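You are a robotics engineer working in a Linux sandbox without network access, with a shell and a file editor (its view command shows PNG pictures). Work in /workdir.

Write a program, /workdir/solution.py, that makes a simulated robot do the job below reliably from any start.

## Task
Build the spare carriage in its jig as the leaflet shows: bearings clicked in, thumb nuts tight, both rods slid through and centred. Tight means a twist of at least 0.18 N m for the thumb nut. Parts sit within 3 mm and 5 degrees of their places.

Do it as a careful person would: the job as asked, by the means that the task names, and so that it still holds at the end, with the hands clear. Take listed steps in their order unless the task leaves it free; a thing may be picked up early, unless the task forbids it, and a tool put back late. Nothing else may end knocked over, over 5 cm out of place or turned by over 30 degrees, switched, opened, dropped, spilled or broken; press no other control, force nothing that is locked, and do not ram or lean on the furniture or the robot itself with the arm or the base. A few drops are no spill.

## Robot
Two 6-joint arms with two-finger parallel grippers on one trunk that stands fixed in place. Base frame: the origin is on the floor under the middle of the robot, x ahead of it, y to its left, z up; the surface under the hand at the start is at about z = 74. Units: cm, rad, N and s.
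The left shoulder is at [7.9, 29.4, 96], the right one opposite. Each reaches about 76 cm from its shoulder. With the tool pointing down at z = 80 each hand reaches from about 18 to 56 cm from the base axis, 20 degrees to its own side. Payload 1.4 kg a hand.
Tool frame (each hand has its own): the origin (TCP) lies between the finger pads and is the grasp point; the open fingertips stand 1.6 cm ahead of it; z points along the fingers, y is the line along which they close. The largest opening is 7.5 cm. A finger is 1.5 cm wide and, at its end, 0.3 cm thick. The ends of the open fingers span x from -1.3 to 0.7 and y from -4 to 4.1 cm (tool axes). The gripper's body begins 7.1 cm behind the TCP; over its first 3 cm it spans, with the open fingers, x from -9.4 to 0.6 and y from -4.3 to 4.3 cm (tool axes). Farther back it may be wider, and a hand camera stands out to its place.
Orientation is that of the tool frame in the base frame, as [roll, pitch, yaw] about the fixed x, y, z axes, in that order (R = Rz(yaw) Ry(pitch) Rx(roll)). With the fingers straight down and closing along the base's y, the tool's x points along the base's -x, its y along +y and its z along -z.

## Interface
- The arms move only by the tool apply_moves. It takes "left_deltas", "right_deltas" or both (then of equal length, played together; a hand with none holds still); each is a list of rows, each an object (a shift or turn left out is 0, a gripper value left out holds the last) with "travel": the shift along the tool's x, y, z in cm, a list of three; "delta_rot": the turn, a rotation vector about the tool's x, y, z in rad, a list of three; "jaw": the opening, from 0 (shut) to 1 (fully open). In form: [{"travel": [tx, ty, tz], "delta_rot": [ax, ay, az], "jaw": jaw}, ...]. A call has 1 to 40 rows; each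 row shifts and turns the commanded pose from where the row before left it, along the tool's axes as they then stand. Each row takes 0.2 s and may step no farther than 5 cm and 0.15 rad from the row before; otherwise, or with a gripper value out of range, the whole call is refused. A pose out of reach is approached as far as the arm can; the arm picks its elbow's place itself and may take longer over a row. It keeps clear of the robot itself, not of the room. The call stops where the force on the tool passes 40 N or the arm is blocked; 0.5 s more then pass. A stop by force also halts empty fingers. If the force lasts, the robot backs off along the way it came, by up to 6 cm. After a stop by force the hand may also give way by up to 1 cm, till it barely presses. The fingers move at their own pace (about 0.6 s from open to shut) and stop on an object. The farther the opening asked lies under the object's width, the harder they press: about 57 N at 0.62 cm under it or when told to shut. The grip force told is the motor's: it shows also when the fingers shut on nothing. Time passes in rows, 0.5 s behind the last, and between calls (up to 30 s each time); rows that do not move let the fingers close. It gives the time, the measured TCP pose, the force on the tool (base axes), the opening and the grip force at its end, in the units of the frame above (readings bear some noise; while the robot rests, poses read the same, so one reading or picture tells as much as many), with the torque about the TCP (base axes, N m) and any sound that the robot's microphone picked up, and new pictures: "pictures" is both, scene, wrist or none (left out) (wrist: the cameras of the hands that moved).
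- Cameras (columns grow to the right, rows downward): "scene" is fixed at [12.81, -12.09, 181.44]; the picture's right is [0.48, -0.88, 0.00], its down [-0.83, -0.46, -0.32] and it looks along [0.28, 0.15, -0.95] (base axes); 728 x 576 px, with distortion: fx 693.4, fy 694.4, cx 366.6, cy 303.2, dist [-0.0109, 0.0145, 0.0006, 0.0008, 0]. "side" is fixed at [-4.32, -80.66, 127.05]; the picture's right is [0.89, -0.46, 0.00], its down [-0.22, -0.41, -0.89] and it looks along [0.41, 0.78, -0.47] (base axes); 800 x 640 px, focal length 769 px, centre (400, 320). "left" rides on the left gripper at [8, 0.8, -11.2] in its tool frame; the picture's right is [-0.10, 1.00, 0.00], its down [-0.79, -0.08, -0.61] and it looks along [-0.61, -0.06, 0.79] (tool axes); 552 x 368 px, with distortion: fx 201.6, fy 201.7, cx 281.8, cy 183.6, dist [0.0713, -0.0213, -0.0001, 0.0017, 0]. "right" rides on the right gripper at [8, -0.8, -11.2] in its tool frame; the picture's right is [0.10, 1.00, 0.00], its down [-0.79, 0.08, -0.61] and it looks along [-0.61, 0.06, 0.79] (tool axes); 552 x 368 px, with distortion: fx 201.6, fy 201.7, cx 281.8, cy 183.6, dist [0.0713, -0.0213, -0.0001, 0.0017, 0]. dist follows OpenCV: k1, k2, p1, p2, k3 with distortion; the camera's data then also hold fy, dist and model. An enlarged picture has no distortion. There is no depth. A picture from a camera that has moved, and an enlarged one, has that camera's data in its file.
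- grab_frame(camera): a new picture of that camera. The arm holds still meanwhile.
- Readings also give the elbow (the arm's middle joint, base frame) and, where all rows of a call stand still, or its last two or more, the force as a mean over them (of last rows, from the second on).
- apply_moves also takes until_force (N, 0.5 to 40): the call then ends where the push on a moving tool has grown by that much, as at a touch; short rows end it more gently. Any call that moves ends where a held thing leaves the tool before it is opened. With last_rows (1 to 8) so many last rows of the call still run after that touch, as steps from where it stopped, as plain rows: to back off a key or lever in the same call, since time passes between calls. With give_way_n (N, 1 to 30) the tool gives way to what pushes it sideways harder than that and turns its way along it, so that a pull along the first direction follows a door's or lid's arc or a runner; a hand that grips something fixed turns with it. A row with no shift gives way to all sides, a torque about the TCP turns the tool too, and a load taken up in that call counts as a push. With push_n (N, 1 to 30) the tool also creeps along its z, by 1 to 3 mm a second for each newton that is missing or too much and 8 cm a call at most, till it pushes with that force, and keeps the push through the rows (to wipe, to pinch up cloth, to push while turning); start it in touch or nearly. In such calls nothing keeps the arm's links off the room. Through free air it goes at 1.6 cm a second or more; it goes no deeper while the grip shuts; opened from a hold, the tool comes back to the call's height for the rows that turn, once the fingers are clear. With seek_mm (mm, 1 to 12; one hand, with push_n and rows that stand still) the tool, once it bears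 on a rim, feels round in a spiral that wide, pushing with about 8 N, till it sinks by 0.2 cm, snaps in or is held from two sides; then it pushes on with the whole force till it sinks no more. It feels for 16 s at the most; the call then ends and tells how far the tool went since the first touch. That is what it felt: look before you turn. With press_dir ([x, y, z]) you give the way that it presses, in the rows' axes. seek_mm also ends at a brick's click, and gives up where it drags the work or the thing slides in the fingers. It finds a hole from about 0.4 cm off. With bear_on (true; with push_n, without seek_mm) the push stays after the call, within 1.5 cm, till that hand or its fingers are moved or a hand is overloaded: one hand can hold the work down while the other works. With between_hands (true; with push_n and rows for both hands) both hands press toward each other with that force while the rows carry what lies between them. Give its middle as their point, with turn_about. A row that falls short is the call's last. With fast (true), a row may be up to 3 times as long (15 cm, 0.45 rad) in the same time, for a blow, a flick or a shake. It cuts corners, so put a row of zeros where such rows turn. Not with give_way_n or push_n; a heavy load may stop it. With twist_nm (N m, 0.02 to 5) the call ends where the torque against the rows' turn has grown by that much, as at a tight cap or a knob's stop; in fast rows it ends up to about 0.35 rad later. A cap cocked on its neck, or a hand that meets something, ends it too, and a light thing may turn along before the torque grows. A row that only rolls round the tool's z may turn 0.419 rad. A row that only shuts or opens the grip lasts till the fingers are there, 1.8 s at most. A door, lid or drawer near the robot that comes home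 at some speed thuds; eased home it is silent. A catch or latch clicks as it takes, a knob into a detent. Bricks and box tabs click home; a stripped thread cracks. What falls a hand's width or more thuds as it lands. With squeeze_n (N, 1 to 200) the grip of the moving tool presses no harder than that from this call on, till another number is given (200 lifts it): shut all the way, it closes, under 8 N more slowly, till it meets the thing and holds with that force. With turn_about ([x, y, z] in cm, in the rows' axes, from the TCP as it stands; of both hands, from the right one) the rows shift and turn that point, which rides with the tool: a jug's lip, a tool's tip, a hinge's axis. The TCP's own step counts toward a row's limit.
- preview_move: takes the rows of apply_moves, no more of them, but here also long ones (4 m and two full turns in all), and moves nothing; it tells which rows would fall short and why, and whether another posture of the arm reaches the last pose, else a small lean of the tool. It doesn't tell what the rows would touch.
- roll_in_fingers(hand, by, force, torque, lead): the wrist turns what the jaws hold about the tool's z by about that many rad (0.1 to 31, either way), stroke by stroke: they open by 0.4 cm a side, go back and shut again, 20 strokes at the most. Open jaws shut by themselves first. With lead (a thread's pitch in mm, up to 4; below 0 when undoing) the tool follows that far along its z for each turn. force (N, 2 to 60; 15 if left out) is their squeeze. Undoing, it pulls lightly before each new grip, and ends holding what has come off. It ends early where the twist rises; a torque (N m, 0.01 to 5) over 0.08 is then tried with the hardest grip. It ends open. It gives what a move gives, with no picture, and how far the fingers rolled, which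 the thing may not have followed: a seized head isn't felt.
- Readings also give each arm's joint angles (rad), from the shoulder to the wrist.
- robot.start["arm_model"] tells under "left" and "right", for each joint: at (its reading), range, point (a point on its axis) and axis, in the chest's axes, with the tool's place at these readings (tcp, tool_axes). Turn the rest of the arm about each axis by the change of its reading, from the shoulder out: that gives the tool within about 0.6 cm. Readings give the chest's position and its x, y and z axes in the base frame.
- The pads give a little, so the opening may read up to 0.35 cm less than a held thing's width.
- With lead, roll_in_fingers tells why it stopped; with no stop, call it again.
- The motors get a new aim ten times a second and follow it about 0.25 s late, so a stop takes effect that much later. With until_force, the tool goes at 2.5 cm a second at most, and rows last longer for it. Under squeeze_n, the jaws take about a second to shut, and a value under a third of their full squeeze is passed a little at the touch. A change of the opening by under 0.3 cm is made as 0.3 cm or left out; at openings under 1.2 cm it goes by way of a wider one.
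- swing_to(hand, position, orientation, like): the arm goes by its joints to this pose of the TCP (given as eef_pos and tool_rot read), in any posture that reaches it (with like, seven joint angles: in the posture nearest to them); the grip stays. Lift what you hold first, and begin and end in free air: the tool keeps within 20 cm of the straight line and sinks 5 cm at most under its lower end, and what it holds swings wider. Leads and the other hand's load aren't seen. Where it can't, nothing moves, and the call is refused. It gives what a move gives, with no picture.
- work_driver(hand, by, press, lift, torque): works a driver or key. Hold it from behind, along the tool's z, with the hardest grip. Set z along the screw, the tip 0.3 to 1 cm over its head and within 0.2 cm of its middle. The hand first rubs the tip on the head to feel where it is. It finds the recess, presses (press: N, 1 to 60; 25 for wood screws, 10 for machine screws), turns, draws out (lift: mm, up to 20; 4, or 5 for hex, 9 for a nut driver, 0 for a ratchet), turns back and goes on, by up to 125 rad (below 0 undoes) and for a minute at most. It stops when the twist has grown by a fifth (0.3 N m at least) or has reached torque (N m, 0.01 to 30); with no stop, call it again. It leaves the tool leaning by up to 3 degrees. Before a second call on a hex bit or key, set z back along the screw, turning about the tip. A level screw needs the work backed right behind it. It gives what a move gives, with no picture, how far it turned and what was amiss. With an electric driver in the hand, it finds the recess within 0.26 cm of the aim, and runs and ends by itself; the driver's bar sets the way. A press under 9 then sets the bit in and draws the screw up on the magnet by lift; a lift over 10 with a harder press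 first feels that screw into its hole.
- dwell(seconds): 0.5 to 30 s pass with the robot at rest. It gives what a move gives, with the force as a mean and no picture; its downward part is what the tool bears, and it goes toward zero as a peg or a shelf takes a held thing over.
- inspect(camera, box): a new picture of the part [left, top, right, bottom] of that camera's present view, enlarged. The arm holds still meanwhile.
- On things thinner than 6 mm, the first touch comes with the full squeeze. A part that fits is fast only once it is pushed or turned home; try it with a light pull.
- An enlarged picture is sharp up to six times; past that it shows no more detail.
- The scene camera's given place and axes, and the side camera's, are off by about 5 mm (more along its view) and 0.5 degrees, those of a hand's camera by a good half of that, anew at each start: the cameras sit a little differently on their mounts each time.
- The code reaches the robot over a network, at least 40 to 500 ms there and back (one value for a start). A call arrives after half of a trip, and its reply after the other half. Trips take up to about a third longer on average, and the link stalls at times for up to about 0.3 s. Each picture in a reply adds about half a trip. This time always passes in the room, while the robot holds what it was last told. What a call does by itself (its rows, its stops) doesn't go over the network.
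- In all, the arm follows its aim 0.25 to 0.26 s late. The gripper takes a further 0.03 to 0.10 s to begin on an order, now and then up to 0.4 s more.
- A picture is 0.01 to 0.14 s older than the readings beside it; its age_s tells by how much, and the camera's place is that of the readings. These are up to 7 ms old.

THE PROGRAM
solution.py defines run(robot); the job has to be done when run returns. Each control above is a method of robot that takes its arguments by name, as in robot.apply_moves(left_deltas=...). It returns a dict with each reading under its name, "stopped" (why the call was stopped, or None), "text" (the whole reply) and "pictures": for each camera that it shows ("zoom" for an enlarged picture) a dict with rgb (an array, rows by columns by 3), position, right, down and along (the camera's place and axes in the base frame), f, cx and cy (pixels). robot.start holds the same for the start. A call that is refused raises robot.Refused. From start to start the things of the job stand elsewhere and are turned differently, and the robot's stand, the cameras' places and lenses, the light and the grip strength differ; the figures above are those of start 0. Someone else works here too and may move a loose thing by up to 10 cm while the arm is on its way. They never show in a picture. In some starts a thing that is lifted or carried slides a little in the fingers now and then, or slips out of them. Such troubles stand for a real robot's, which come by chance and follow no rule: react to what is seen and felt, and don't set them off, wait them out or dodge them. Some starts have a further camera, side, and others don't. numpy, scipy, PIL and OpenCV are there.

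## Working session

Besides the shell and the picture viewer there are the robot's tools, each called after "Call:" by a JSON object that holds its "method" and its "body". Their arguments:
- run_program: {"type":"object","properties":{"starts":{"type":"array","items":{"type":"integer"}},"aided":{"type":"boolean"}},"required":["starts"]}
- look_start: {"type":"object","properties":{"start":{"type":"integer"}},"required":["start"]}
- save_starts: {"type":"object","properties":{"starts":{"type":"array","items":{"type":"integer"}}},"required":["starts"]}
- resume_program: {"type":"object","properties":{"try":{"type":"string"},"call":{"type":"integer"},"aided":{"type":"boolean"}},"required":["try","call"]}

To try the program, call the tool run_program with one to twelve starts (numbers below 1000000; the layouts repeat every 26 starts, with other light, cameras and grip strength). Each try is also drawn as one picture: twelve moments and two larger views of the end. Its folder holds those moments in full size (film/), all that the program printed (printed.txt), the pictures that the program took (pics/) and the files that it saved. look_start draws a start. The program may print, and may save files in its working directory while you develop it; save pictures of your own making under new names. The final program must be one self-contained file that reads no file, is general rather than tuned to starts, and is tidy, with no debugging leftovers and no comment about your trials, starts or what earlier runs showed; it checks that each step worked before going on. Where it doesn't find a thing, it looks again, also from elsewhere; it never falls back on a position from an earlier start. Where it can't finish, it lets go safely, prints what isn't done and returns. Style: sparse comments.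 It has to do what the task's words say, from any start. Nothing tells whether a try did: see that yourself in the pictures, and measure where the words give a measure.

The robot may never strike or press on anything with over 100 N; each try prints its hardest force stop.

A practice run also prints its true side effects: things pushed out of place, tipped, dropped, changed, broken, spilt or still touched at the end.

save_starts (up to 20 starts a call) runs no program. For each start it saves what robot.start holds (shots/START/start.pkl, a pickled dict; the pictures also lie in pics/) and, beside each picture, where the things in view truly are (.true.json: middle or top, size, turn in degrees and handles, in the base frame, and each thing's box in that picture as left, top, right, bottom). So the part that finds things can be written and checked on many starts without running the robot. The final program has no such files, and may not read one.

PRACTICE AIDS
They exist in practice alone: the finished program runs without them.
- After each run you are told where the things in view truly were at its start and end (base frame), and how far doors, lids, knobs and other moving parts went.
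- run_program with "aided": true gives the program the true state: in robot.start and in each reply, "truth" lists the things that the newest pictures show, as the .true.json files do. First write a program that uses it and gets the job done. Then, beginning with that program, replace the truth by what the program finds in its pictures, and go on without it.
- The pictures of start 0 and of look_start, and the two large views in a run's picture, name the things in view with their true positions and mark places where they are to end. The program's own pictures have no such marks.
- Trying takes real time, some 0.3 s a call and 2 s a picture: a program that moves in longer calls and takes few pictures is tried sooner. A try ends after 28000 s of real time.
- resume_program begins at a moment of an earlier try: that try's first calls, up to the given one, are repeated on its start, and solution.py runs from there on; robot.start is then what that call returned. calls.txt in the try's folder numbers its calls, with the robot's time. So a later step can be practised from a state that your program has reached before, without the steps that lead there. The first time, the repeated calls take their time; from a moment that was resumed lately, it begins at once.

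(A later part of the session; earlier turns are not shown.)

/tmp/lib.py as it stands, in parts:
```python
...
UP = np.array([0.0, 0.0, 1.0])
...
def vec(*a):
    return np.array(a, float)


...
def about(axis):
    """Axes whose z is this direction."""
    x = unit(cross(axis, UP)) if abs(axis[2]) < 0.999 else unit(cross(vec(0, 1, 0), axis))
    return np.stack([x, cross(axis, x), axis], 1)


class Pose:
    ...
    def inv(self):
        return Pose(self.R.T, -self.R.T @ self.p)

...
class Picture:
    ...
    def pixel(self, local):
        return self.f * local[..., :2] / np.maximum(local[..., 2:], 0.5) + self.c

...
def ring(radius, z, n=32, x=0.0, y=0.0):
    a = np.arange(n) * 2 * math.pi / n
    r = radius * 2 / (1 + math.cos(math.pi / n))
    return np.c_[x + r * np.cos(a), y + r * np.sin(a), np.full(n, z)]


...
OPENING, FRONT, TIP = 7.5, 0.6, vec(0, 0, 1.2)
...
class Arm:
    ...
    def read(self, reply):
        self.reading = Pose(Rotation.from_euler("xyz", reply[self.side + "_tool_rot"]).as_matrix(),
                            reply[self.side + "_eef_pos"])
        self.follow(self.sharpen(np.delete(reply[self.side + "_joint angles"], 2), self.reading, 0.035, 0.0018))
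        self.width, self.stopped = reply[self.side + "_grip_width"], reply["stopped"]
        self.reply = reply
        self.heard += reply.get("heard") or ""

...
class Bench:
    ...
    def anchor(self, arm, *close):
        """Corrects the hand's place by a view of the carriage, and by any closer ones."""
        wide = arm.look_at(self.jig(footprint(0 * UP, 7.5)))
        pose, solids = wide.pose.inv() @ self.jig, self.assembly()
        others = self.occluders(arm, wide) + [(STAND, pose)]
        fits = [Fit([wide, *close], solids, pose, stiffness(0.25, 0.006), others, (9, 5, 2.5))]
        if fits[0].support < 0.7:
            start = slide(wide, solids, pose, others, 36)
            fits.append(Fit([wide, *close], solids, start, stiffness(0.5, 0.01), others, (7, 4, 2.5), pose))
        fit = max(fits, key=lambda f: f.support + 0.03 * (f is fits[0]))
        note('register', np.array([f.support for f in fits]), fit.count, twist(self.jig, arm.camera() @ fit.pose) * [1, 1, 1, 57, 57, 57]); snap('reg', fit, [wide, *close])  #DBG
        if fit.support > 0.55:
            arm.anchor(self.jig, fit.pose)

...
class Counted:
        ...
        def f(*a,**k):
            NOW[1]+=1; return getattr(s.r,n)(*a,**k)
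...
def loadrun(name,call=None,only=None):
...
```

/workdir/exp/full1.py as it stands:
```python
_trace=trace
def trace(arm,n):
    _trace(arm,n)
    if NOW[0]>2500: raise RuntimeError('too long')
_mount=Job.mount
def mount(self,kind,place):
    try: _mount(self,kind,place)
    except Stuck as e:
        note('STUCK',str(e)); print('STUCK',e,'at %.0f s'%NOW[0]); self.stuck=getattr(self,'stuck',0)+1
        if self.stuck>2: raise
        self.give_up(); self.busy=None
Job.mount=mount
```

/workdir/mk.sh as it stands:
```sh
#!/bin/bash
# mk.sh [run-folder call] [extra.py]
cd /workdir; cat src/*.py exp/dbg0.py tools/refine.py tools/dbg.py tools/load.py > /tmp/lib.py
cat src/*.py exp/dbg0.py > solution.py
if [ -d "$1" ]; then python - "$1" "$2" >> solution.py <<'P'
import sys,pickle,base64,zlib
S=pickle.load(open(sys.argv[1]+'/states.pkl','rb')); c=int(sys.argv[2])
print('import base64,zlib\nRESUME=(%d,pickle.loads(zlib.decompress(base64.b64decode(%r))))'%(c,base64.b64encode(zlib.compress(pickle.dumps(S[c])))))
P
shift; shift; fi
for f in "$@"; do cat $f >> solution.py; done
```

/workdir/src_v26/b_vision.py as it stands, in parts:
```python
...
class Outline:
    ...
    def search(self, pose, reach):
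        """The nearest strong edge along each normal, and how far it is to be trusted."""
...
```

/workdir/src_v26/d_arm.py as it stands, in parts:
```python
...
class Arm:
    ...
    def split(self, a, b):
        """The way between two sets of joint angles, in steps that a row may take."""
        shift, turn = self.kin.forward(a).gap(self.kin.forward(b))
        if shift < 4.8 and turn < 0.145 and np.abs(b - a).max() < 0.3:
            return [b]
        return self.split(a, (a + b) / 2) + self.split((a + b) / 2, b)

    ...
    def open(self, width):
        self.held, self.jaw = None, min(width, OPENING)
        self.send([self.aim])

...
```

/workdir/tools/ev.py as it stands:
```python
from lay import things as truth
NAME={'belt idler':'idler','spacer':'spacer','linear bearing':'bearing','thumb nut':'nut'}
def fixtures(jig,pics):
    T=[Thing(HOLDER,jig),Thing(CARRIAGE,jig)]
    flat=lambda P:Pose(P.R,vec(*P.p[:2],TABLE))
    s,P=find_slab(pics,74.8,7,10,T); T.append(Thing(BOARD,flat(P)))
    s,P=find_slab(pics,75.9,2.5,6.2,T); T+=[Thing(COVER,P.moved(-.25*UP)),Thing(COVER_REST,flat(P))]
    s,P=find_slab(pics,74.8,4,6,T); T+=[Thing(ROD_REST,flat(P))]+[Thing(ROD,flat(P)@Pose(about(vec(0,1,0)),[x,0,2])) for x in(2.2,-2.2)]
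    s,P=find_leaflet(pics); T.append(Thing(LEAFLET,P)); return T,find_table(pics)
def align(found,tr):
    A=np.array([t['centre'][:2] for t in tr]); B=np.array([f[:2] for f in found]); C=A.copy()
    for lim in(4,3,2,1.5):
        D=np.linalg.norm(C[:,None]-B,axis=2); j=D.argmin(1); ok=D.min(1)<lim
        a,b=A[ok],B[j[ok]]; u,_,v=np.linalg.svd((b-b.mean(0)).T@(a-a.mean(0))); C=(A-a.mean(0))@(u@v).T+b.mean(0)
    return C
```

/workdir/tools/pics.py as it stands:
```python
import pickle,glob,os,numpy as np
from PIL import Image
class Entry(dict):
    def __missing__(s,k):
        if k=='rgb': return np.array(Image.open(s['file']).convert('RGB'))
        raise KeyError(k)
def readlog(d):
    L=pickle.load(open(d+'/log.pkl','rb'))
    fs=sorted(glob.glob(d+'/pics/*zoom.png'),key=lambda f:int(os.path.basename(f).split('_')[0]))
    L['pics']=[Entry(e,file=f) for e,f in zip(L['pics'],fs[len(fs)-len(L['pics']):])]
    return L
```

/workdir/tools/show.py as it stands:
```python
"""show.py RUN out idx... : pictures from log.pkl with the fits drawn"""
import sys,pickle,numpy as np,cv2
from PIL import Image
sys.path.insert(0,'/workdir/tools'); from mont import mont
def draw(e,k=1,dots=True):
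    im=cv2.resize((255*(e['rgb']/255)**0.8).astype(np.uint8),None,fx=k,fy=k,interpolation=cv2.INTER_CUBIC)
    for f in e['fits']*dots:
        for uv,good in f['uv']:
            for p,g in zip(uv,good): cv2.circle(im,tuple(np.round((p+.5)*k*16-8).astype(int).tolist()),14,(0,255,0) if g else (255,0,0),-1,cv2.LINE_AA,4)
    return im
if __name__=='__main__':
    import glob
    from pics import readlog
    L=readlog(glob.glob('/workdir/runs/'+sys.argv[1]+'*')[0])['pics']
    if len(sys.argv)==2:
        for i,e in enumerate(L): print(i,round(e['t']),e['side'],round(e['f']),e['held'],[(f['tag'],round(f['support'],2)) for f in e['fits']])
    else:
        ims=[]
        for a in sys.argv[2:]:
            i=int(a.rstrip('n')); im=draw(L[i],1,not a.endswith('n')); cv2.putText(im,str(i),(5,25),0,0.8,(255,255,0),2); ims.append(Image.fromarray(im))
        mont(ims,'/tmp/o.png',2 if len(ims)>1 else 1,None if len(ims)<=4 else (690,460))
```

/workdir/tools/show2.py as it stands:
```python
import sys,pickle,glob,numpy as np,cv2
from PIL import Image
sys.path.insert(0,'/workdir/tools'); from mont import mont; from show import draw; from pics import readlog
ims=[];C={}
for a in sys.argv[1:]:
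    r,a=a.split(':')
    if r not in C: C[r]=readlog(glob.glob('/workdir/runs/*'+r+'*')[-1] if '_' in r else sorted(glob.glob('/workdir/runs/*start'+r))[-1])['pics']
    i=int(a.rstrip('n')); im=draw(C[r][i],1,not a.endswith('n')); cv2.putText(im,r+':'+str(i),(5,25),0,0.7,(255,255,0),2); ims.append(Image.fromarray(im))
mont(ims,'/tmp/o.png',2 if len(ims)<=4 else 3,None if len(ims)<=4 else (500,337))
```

```bash
cd /workdir && cat tools/surveys.py | head -40; cat tools/evall.py | head -40
```

```text
import glob,re,sys
sys.path.insert(0,'/workdir/tools'); exec(open('/workdir/tools/ev.py').read())
def pics_of(d):
    L=pickle.load(open(d+'/log.pkl','rb')); pics=[]
    for i,e in enumerate(L['pics']):
        pic=mkpic(e); pic.tint=e['tint']; pic.links=e['links']; pic.side=e['side']; pic.eye=Pose(*e['eye']); pic.hand=(finger_solids(e['width']),pic.eye.inv()); pic.e=e; pic.n=i; pics.append(pic)
    PICS[:]=[dict(fits=[]) for _ in pics]
    return pics
def survey_of(d,more=False):
    n=int(d.split('start')[-1])
    if '/010_' in d:
        jig,pics=load10(n); return n,jig,[p for p in pics if p.tag in('near','far')]
    pics=pics_of(d); f=[p for p in pics if p.e['fits'] and p.e['fits'][0]['tag']=='sight'][4]
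    jig=f.pose@Pose(*f.e['fits'][0]['pose']); jig=Pose(rot(rotvec(jig.R)[2]*UP),vec(*jig.p[:2],DECK))
    S=[p for p in pics if not p.e['fits'] and 415<p.f<430 and p.e['width']<1]
    return n,jig,S if more else S[:12]
ALL=sorted(glob.glob('/workdir/runs/010_*')+glob.glob('/workdir/runs/015_*'))
exec(open('/tmp/lib.py').read()); exec(open('tools/surveys.py').read())
from multiprocessing import Pool
def one(d):
    n,jig,pics=survey_of(d); job=Job.__new__(Job); job.jig=jig; job.things=[Thing(PLATFORM, Pose(p=TABLE * UP)),Thing(HOLDER,jig),Thing(CARRIAGE,jig)]
    LOG.clear(); ok=job.find_fixtures(pics); s='%d'%n
    if not ok: return s+' nofix',[]
    job.list_parts(pics); P=job.loose(*SMALL); tr=[t for t in truth(n) if t['name'] in NAME]; C=align([p.pose.p for p in P],tr); used=set(); low=9
    for t,c in zip(tr,C):
        j=int(np.argmin([norm(p.pose.p[:2]-c) for p in P])); dd=norm(P[j].pose.p[:2]-c)
        if dd>2.2: s+='\n     MISSED %s %s'%(t['name'],t['centre'])
        else:
            used.add(j); low=min(low,P[j].merit)
            if P[j].kind.name!=NAME[t['name']]: s+='\n     WRONG %s as %s %s %s'%(t['name'],P[j].kind.name,t['centre'],np.round(P[j].info,2))
    for j,p in enumerate(P):
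        if j not in used: s+='\n     EXTRA %s %s %s'%(p.kind.name,p.pose.p,np.round(p.info,2))
    stat=[]
    allp=pics+([p for p in pics_of(d) if any(f['tag']=='seen' for f in p.e['fits'])][:8] if '/015' in d else [])
    for pic in allp:
        for p in PartFinder(pic,job.things,job.table,.8).parts():
            j=int(np.argmin(np.linalg.norm(C-p.pose.p[:2],axis=1))); D=norm(p.pose.p-pic.pose.p)
            stat.append((n,getattr(pic,'n',-1),NAME[tr[j]['name']] if norm(C[j]-p.pose.p[:2])<2.5 else 'none',p.kind.name,D,p.merit,p.pose.p))
    return s+' low %.2f'%low,stat
cv2.setNumThreads(1); S=[]
with Pool(2) as p:
    for s,st in p.map(one,[d for d in ALL if '/015' in d or len(sys.argv)>1]): print(s); S+=st
for lo,hi in((0,25),(25,40),(40,200)):
    T=[s for s in S if lo<=s[4]<hi]; print(lo,hi,'n',len(T),'wrong',[(s[0],s[1],s[2],s[3],round(s[5],2)) for s in T if s[2] not in('none',s[3])],'\n  false',[(s[0],s[1],s[3],round(float(s[5]),2)) for s in T if s[2]=='none'],'\n  merit pct',np.percentile([s[5] for s in T if s[2]==s[3]],[1,5,25,50]))
```

```bash
cd /workdir && python3 tools/show.py 026_start6242 | awk '$2>=1420 && $2<=1660' | cut -c1-80; ls runs/026_start6242
```

```text
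195 1422 right 1030 rod [('reg', 0.89)]
196 1429 right 908 rod [('reg', 0.84)]
197 1434 right 842 rod [('reg', 0.82)]
198 1440 right 821 rod [('reg', 0.84)]
199 1447 right 829 rod [('reg', 0.84)]
200 1461 right 830 rod [('reg', 0.83)]
201 1474 right 839 rod [('reg', 0.83)]
202 1505 right 1214 rod [('held', 0.71), ('reg', 0.91)]
203 1505 right 420 rod [('held', 0.71)]
204 1505 right 1133 rod [('reg', 0.91)]
205 1515 right 1030 rod [('reg', 0.89)]
206 1522 right 901 rod [('reg', 0.86)]
207 1527 right 824 rod [('reg', 0.84)]
208 1534 right 839 rod [('reg', 0.84)]
209 1541 right 829 rod [('reg', 0.75)]
210 1554 right 848 rod [('reg', 0.75)]
211 1560 right 839 rod [('reg', 0.83)]
212 1573 right 801 rod [('reg', 0.81)]
213 1598 right 1214 rod [('held', 0.69), ('reg', 0.87)]
214 1598 right 421 rod [('held', 0.69)]
215 1598 right 1121 rod [('reg', 0.87)]
216 1614 right 1021 rod [('reg', 0.78)]
217 1620 right 901 rod [('reg', 0.8)]
218 1625 right 830 rod [('reg', 0.84)]
219 1630 right 848 rod [('reg', 0.76)]
220 1637 right 836 rod [('reg', 0.71)]
221 1643 right 820 rod [('reg', 0.74)]
calls.txt
film
film.png
log.pkl
log.txt
pics
printed.txt
solution.py
states.pkl
```

```bash
cd /workdir && python3 tools/show2.py 6242:197n 6242:200n 6242:209n 6242:219n
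```

```text
(no output)
```

View /tmp/o.png

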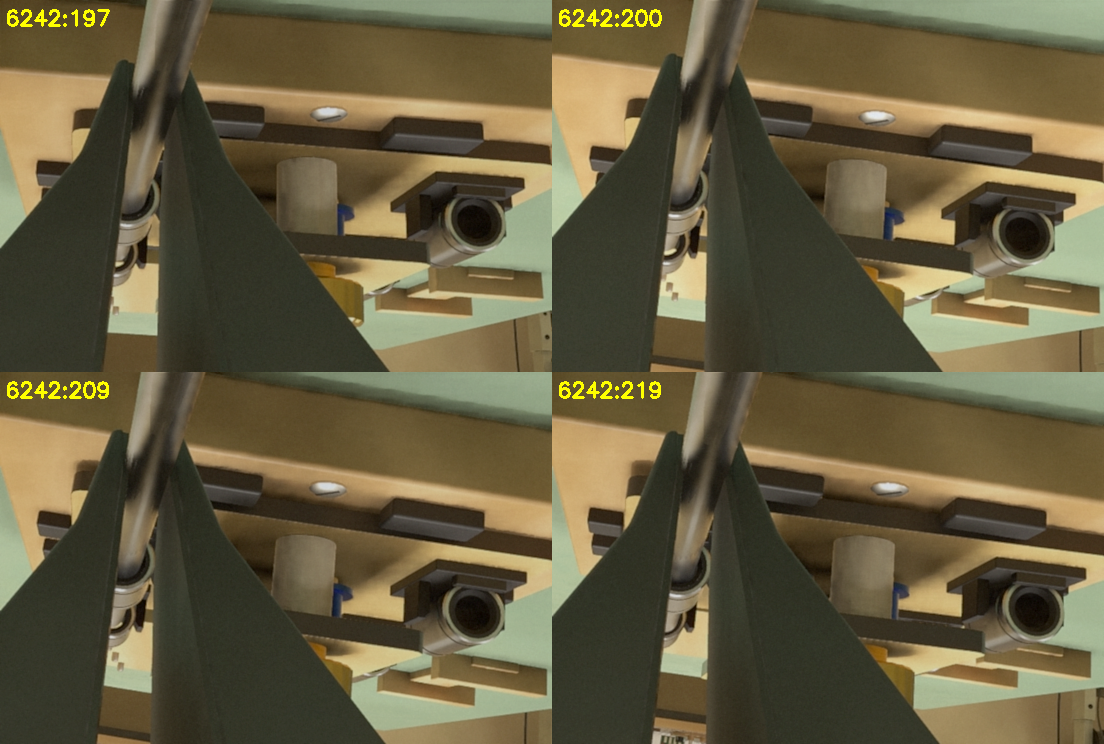

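```bash
cd /workdir && cat > /tmp/z.py <<'E'
import sys; sys.path.insert(0,'/workdir/tools')
from pics import readlog; from mont import mont
import numpy as np, cv2
from PIL import Image
L=readlog('runs/026_start6242')['pics']; ims=[]
for i in (196,197,198,199,200,201,207,208,209,210,211,212,218,219,220,221):
    im=L[i]['rgb'][150:320,70:200]; im=cv2.resize(im,None,fx=2.2,fy=2.2,interpolation=cv2.INTER_CUBIC)[::-1,::-1].copy(); cv2.putText(im,str(i),(5,25),0,0.7,(255,255,0),2); ims.append(im)
Image.fromarray(np.vstack([np.hstack(ims[k:k+6]+[np.zeros_like(ims[0])]*(6-len(ims[k:k+6]))) for k in (0,6,12)])).save('/tmp/o.png')
E
python3 /tmp/z.py
```

```text
(no output)
```

View /tmp/o.png

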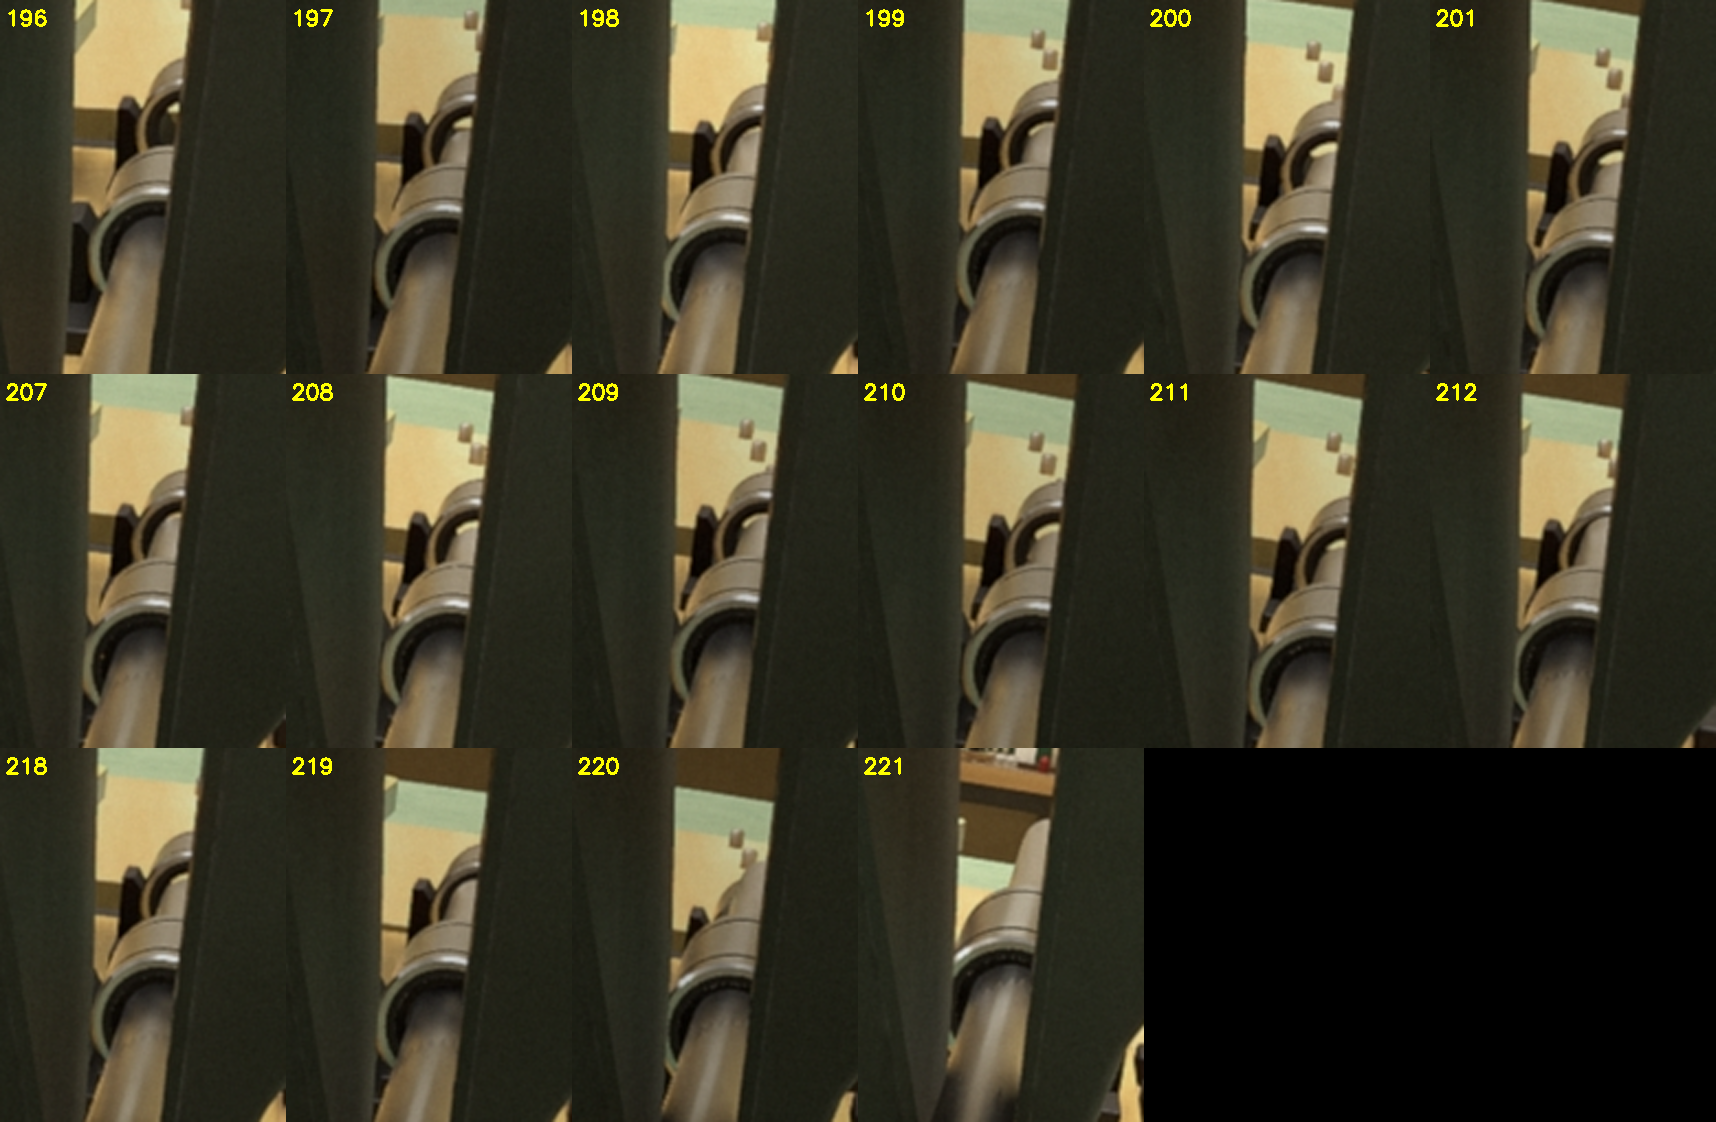

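```bash
cd /workdir && for r in runs/026_start62{44,47,48,52,55,57,60,61,63,64} runs/025_start5211; do echo $r; python3 - $r <<'E'
import sys,re
cur=[];on=False
for l in open(sys.argv[1]+'/log.txt'):
    if 'CHECKPOINT rod' in l: on=True; print('  rod:',end=' ')
    if on and ('CHECKPOINT let go' in l): on=False; print()
    if on and 'lined' in l: print('[lined]',end=' ')
    if on and 'plan rod' in l and 0: print(l.split()[-20:])
    m=re.search(r'fed (\S+) to (\S+) spin (\S+) stir (\S+) \[([^\]]*)\] \[[^\]]*\] ?(\w*)',l)
    if on and m and float(m[2])>-8.4:
        v=[float(x) for x in m[5].split()]
        print('%s/%s%s(%.2f,%.2f)%s'%(m[1],m[2],'s' if float(m[4]) else '',v[0],v[2],m[6]),end=' ')
print()
E
done
```

```text
runs/026_start6244
  rod: [lined] -8.26/-8.30(0.02,0.04) -7.55/-7.40(-0.10,-0.00) -6.14/-6.20(-0.06,0.01) 
  rod: [lined] -8.34/-8.30(-0.03,0.08) -7.64/-7.40(-0.03,0.05) -6.54/-6.20(-0.03,0.03) 

runs/026_start6247
  rod: [lined] -8.32/-8.30(0.08,0.12) -7.53/-7.40(0.05,0.07) -7.27/-6.20(0.05,0.10) -7.58/-7.40(-0.08,0.11) -7.15/-6.20(0.05,0.12) -8.42/-8.35(0.05,-0.01) -7.59/-7.40s(0.19,0.23) -7.24/-6.20s(-0.01,0.06) -7.29/-7.40s(0.03,0.05) -6.01/-6.20s(0.11,0.14) 
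  rod: [lined] -8.28/-8.30(0.15,0.20) -7.86/-7.40(-0.13,0.01) -6.14/-6.20(0.00,0.08) 

runs/026_start6248
  rod: [lined] -8.32/-8.30(-0.05,0.06) -7.54/-7.40(0.06,0.05) -6.31/-6.20(0.05,0.01) 
  rod: [lined] -8.45/-8.30(-0.04,0.04) -7.46/-7.40(-0.04,0.04) -6.33/-6.20(-0.04,0.00) 

runs/026_start6252
  rod: [lined] -8.62/-8.30(0.14,0.10) -7.40/-7.40(0.03,0.07) -7.26/-6.20(0.01,0.06) -7.34/-7.40(-0.02,0.09) -6.20/-6.20(-0.04,0.09) 
  rod: [lined] -8.27/-8.30(0.02,0.04) -7.45/-7.40(0.10,0.13) -6.29/-6.20(0.08,0.18) 

runs/026_start6255
  rod: [lined] -8.36/-8.30(-0.02,0.07) -7.64/-7.40(0.05,0.02) -6.04/-6.20(0.03,0.05) 
  rod: [lined] -8.24/-8.30(0.06,0.05) -7.59/-7.40(-0.04,0.06) -6.31/-6.20(-0.06,0.05) 

runs/026_start6257
  rod: [lined] -8.28/-8.30(0.02,0.14) -7.44/-7.40(0.10,0.06) -7.16/-6.20(0.05,0.17) -8.42/-8.36(0.12,0.13) -7.44/-7.40(-0.03,0.07) -6.96/-6.20(-0.05,0.13) -8.17/-8.16(-0.09,-0.07)pop -7.73/-7.40s(0.09,-0.12)pop -6.69/-6.20s(0.10,0.08)pop 
  rod: [lined] -8.48/-8.30(0.03,0.12) -7.47/-7.40(0.04,0.06) -6.29/-6.20(0.02,0.05) 

runs/026_start6260
  rod: [lined] -8.30/-8.30(0.01,0.15) -7.45/-7.40(-0.18,-0.05) -6.16/-6.20(0.12,0.20) 

runs/026_start6261
  rod: [lined] -8.33/-8.30(-0.08,0.01) -7.54/-7.40(-0.03,0.02) -6.28/-6.20(-0.02,0.06) 
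  rod: [lined] -8.38/-8.30(-0.11,0.03) -7.44/-7.40(-0.02,0.06) -6.29/-6.20(-0.08,0.08) 

runs/026_start6263
  rod: [lined] -8.37/-8.30(0.03,-0.02) -7.36/-7.40(-0.01,0.08) -6.93/-6.20(0.01,0.13) -8.22/-8.13(-0.07,0.04) -7.41/-7.40(0.06,0.11) -6.30/-6.20(0.04,0.15) 
  rod: [lined] -8.49/-8.30(-0.02,0.01) -7.30/-7.40(0.04,0.10) -6.25/-6.20(0.03,0.10) 

runs/026_start6264
  rod: [lined] -8.30/-8.30(-0.04,0.03) -7.81/-7.40(-0.02,0.01) -7.03/-6.20(0.00,0.11) -8.12/-8.23(0.06,-0.03) -7.47/-7.40(-0.11,0.02) -6.29/-6.20(-0.15,0.05) 
  rod: [lined] -8.43/-8.30(-0.07,0.01) -7.44/-7.40(-0.05,-0.01) -7.07/-6.20(-0.09,0.12) -8.30/-8.27(0.03,-0.05) -7.63/-7.40(-0.07,0.04) -6.88/-6.20(-0.08,0.15) 

runs/025_start5211
```

```bash
cd /workdir && ./mk.sh exp/full1.py && cat > /tmp/z.py <<'E'
exec(open('/tmp/lib.py').read())
import sys,re; sys.path.insert(0,'/workdir/tools')
from pics import readlog
from PIL import Image
ims=[]
for n in (6242,6244,6247,6248,6252,6255,6257,6260,6261,6263,6264):
    d='runs/026_start%d'%n; L=readlog(d)['pics']; lines=open(d+'/log.txt').read().split('\n')
    ev=[]
    for k,l in enumerate(lines):
        m=re.search(r'c(\d+) fed (\S+) to -7.40 spin \S+ stir 0.000',l)
        if m and 'register' in lines[k-1]:
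            m2=re.search(r'fed (\S+) to -6.20',lines[k+1]); m0=re.search(r'fed (\S+) to \S+ spin \S+ stir \S+ \[([^\]]*)\]',lines[k-2])
            if m2 and m0: ev.append((int(m[1])-1,float(m2[1])>-6.9,float(m0[1]),[float(x) for x in m0[2].split()]))
    for c,ok,off,v in ev:
        i=[i for i,e in enumerate(L) if e['call']==c]
        if not i: continue
        job,pics,_=loadrun('026_start%d'%n,only=i); pic=pics[i[0]]; f=pic.e['fits'][0]; P=Pose(*f['pose'])
        rod=(P.inv()@pic.eye.inv()@Pose(*pic.e['hold'])); x=4.2*np.sign(rod.p[0]); s=np.sign(rod.R[1,2])
        line=Pose(about(vec(0,s,0)),[x,0,1.05]); off=(rod.p-line.p)@line.R[:,2]
        tip=pic.pixel(P(line(ring(0.4,off+10,40)))); mouth=pic.pixel(P(line(ring(0.75,2.4,60)))); first=pic.pixel(P(line(ring(0.75,-4.8,60))))
        c0=mouth.mean(0)*0.7+first.mean(0)*0.3; h=40; k=3.2
        M=np.array([[-k,0,k*(c0[0]+h)],[0,-k,k*(c0[1]+h)]]); im=cv2.warpAffine(pic.e['rgb'],M,(int(2*h*k),int(2*h*k)),flags=cv2.INTER_CUBIC)
        for pts,col in((tip,(255,0,0)),(mouth,(0,255,0)),(first,(0,255,255))):
            for u in pts[::2]: cv2.circle(im,tuple(np.round(M@np.r_[u,1]).astype(int)),1,col,-1)
        g=rod(rod.inv()((P.inv()@pic.eye.inv())(TIP))*UP)-line.p
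        cv2.putText(im,'%d %s %s'%(n,'far' if x>0 else 'near','ok' if ok else 'STUCK'),(3,15),0,0.5,(255,255,0),1); cv2.putText(im,'%.2f x%.2f z%.2f'%(off,g[0],g[2]),(3,32),0,0.5,(255,255,0),1); ims.append(im)
W=7
Image.fromarray(np.vstack([np.hstack(ims[k:k+W]+[np.zeros_like(ims[0])]*(W-len(ims[k:k+W]))) for k in range(0,len(ims),W)])).save('/tmp/o.png'); print(len(ims))
E
python3 /tmp/z.py
```

```text
30
```

View /tmp/o.png

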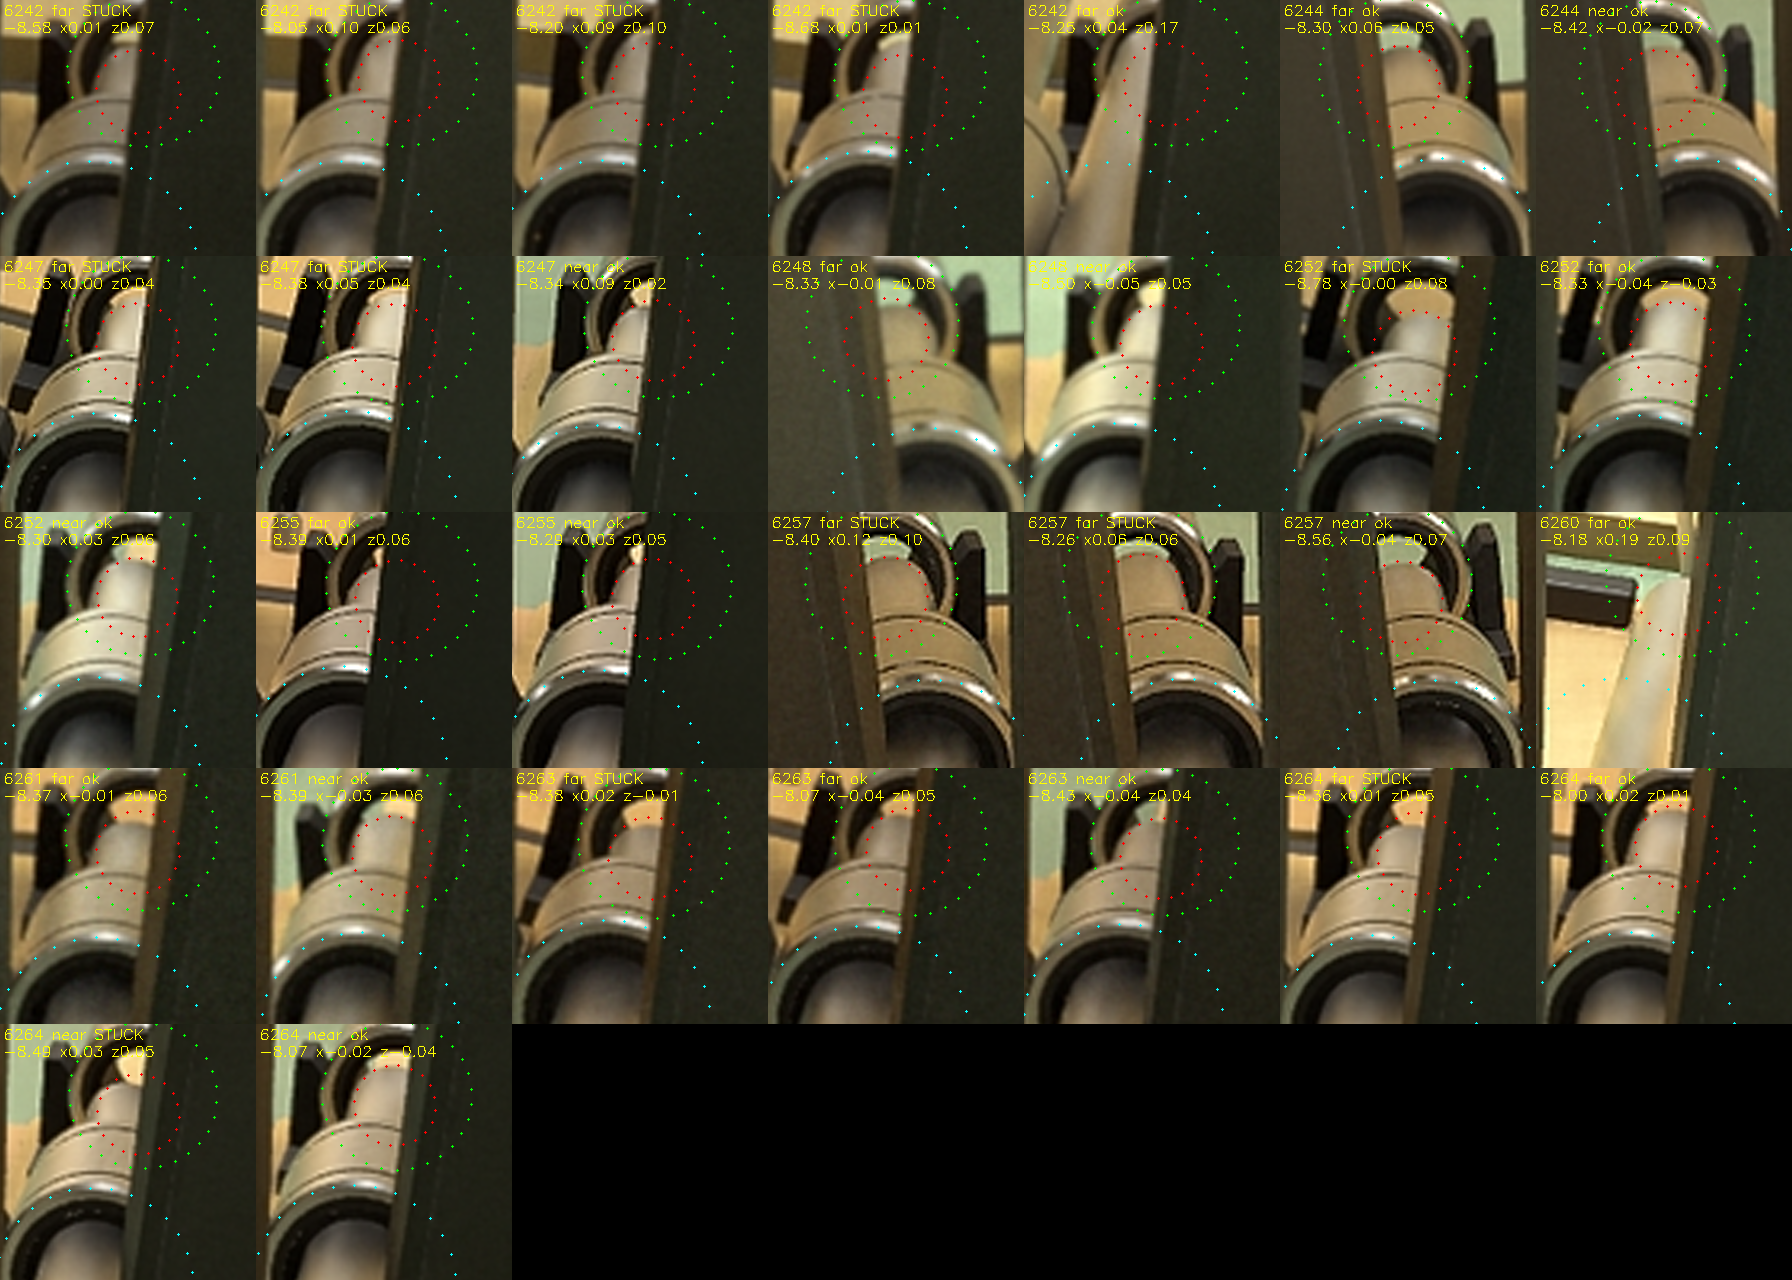

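```bash
cd /workdir && cat tools/tr.py; python3 tools/tr.py 026_start6242 1428 1447 | cut -c1-250; python3 tools/tr.py 026_start6242 1526 1540 | cut -c1-250
```

```text
exec(open('/tmp/lib.py').read())
import sys,glob
L=pickle.load(open(glob.glob('/workdir/runs/'+sys.argv[1]+'*/log.pkl')[0],'rb'))['trace']
t0,t1=float(sys.argv[2]),float(sys.argv[3])
np.set_printoptions(precision=3,suppress=True,linewidth=250)
for e in L:
    if t0<=e['t']<=t1:
        k=Kinematics(e['side'],vec(6,30 if e['side']=='left' else -30,96))
        d=twist(k.forward(e['q']),k.forward(e['aim']))
        print('%.0f'%e['t'],e['n'],'lag',e['aim']-e['q'],'off',np.round(d[:3],1),np.round(norm(d[3:]),2),'p',np.round(e['p'],2),'F',e['F'],'M',e['M'],'w',e['w'])
1429 7 lag [ 0.01  -0.041  0.016 -0.018  0.011  0.013] off [0.5 0.3 1.4] 0.04 p [ 51.34 -27.59  78.19] F [9.3, -3.0, -2.3] M [0.04, 0.03, 0.1] w 0.68
1431 7 lag [ 0.009 -0.041  0.012 -0.012 -0.024  0.013] off [0.5 0.8 1.7] 0.04 p [ 51.36 -26.53  78.  ] F [11.9, -3.0, -3.3] M [-0.11, 0.08, 0.02] w 0.68
1434 7 lag [ 0.015 -0.035 -0.002 -0.    -0.026  0.011] off [0.6 1.1 1.8] 0.04 p [ 51.31 -25.92  78.03] F [7.8, -2.1, -3.9] M [-0.09, 0.02, 0.02] w 0.68
1436 7 lag [ 0.013 -0.039  0.005 -0.003 -0.028  0.012] off [0.5 1.  1.8] 0.04 p [ 51.38 -24.81  78.06] F [9.3, -2.6, -3.5] M [-0.09, 0.05, 0.01] w 0.68
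1438 7 lag [ 0.029 -0.037  0.007 -0.014 -0.044  0.026] off [0.4 2.  1.8] 0.05 p [ 51.39 -24.44  78.16] F [10.1, -5.9, -2.6] M [0.08, 0.07, 0.22] w 0.68
1440 7 lag [-0.017 -0.044  0.014  0.003 -0.032 -0.015] off [ 0.4 -0.3  1.8] 0.05 p [ 51.41 -25.46  78.05] F [6.2, 1.2, -4.4] M [-0.25, 0.0, -0.13] w 0.68
1443 7 lag [ 0.012 -0.045  0.013 -0.006 -0.033  0.012] off [0.4 1.1 1.9] 0.05 p [ 51.34 -24.75  78.04] F [10.9, -2.1, -3.1] M [-0.16, 0.06, 0.02] w 0.68
1445 7 lag [ 0.03  -0.042  0.011 -0.016 -0.048  0.028] off [0.4 2.1 1.9] 0.06 p [ 51.33 -24.47  78.16] F [8.8, -5.7, -2.6] M [0.03, 0.04, 0.25] w 0.68
1527 7 lag [ 0.009 -0.042  0.012 -0.008 -0.028  0.006] off [0.4 0.8 1.8] 0.04 p [ 51.3  -25.42  77.98] F [10.1, -3.2, -3.9] M [-0.08, 0.01, 0.03] w 0.68
1529 7 lag [ 0.017 -0.038  0.002 -0.001 -0.028  0.011] off [0.5 1.2 1.8] 0.04 p [ 51.29 -24.91  78.  ] F [9.0, -3.1, -4.7] M [-0.12, 0.06, 0.06] w 0.68
1532 7 lag [ 0.028 -0.036  0.01  -0.02  -0.012  0.03 ] off [0.4 1.5 1.4] 0.03 p [ 51.34 -24.51  78.17] F [8.1, -5.1, -2.2] M [0.12, 0.07, 0.18] w 0.68
1534 7 lag [-0.007 -0.04   0.005 -0.002 -0.033 -0.011] off [0.6 0.1 1.9] 0.05 p [ 51.27 -25.96  78.  ] F [8.8, 0.3, -4.6] M [-0.21, 0.09, -0.09] w 0.68
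1536 7 lag [ 0.013 -0.036 -0.004  0.008 -0.017  0.006] off [0.4 0.9 1.8] 0.03 p [ 51.28 -24.66  78.04] F [9.8, -2.8, -3.5] M [-0.02, 0.06, 0.04] w 0.68
1538 7 lag [ 0.027 -0.032  0.001 -0.011 -0.013  0.026] off [0.5 1.5 1.5] 0.03 p [ 51.28 -24.44  78.16] F [7.0, -4.5, -3.1] M [0.17, 0.05, 0.19] w 0.68
```

```bash
cd /workdir && for r in runs/026_start62{42,44,48,52,55,57,61,63,64}; do echo $r; grep -E "strokes|tighten|turn .* True" $r/log.txt | sed -E 's/did \[[^]]*\] //' | cut -c1-130 | awk '/strokes/{print; next} {print}' | grep -vE "tighten \[0\.[01][0-9 ]* +0\.[01][0-9 ]* +0\.[01][0-9 ]* +0\.[01][0-9 ]*\]"; done
```

```text
runs/026_start6242
   746 c469 strokes right 5.00 125.64 -74.36
   991 c560 turn -3.49 True at [ 1.79  0.79 -0.21] [-0.03, 0.01, -0.02] 0.00
  1013 c576 tighten [0.29 0.47 0.43 0.34 0.33 0.3  0.28 0.13 0.24 0.22 0.39]
  1083 c617 strokes right 0.00 113.99 -86.01
  1307 c697 turn -3.49 True at [-0.08 -0.22 -0.19] [-0.04, 0.06, 0.42] 2.42
  1327 c709 tighten [0.41 0.35 0.32 0.29 0.23 0.15 0.18]
  1333 c710 turn -3.24 True at [-0.01 -0.22 -0.3 ] [0.01, 0.0, 0.32] 2.42
  1353 c723 tighten [0.38 0.44 0.36 0.33 0.31 0.25 0.18 0.21]
  1357 c725 turn -3.19 True at [ 1.4   0.97 -0.17] [-0.01, 0.01, -0.01] 0.00
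  1370 c734 tighten [0.31 0.45 0.44 0.39]
runs/026_start6244
   667 c446 strokes left 10.00 70.00 -130.00
   895 c533 turn -3.49 True at [-0.07 -0.06 -0.02] [-0.04, -0.11, 0.31] 2.46
   913 c544 tighten [0.39 0.56 0.62]
   957 c574 strokes right 10.00 131.31 -68.69
  1173 c652 turn -3.34 True at [ 0.13 -0.25 -0.03] [0.06, -0.02, 0.51] 2.44
  1195 c668 tighten [0.41 0.37 0.31 0.27 0.17 0.23 0.3  0.42 0.48]
runs/026_start6248
   717 c475 strokes left 5.00 71.32 -128.68
   946 c566 turn -3.50 True at [ 0.08 -0.15 -0.06] [0.06, 0.34, 0.31] 2.50
   966 c578 tighten [0.24 0.26 0.42 0.5  0.51]
  1110 c647 strokes right 5.00 132.48 -67.52
  1315 c723 turn -3.49 True at [ 0.04 -0.06 -0.21] [-0.02, 0.01, 0.41] 2.48
  1335 c736 tighten [0.28 0.24 0.33 0.48 0.52 0.51]
runs/026_start6252
   824 c585 strokes right 45.00 91.72 -18.28
  1160 c784 tighten [0.43 0.53 0.59]
  1236 c835 strokes right 30.00 91.95 -38.05
  1518 c981 turn -2.11 True at [ 1.12 -1.54  0.34] [-0.01, -0.01, -0.04] 0.04
  1539 c998 tighten [0.32 0.34 0.34 0.25 0.21 0.26 0.36 0.45 0.52 0.54]
runs/026_start6255
   802 c463 strokes left 5.00 67.66 -132.34
  1031 c540 turn -3.50 True at [ 0.31 -0.35 -0.13] [0.01, 0.08, 0.64] 2.47
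  1056 c555 tighten [0.32 0.3  0.27 0.25 0.3  0.34 0.48 0.58 0.62]
  1112 c587 strokes right 10.00 130.51 -69.49
  1369 c684 turn -3.35 True at [ 0.12 -0.1  -0.21] [0.05, -0.05, 0.52] 2.42
  1394 c699 tighten [0.43 0.39 0.34 0.28 0.22 0.19 0.23 0.35 0.42]
runs/026_start6257
   636 c424 strokes left 5.00 68.71 -131.29
   847 c502 turn -3.49 True at [ 0.28 -0.35 -0.15] [-0.1, 0.0, 0.5] 2.49
   868 c516 tighten [0.19 0.19 0.29 0.33 0.48 0.56 0.62]
   916 c547 strokes right 10.00 130.32 -69.68
  1145 c635 turn -3.49 True at [ 0.41  0.3  -0.02] [-0.04, -0.13, 0.4] 2.49
  1162 c645 tighten [0.19 0.27 0.41 0.51 0.56]
runs/026_start6261
  1003 c615 strokes left 25.00 44.59 -115.41
  1259 c728 turn -2.64 True at [-0.12  0.09 -0.33] [0.02, -0.22, 0.25] 2.43
  1274 c737 tighten [0.29 0.23 0.14 0.19]
  1295 c748 tighten [0.34 0.23 0.22 0.11 0.2 ]
  1322 c765 tighten [0.35 0.26 0.22 0.22 0.17 0.26 0.35 0.44 0.45 0.57]
  1368 c797 strokes right 0.00 125.66 -74.34
  1588 c875 turn -3.50 True at [-0.19 -0.03 -0.24] [-0.05, 0.13, 0.34] 2.48
  1605 c885 tighten [0.33 0.42 0.5  0.52]
runs/026_start6263
   633 c429 strokes left 40.00 41.84 -98.16
   888 c552 turn -2.30 True at [-0.38 -1.65  0.14] [0.0, -0.03, -0.01] 0.00
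   904 c563 tighten [0.19 0.22 0.29 0.44 0.46 0.59]
   954 c597 strokes right 35.00 98.83 -41.17
  1209 c711 turn -2.29 True at [ 1.4  -1.35  0.46] [-0.01, 0.02, 0.01] 0.00
  1227 c723 tighten [0.16 0.19 0.26 0.37 0.47 0.51 0.56]
runs/026_start6264
   682 c456 strokes right 10.00 130.87 -69.13
   899 c537 turn -3.49 True at [ 0.08 -0.43  0.02] [0.05, -0.13, 0.35] 2.48
   916 c548 tighten [0.13 0.24 0.36 0.47 0.53 0.61]
   970 c583 strokes right 0.00 120.34 -79.66
  1179 c664 turn -3.34 True at [ 0.06 -0.2  -0.17] [-0.14, 0.21, 0.34] 2.48
  1197 c676 tighten [0.19 0.22 0.37 0.43 0.49 0.56]
```

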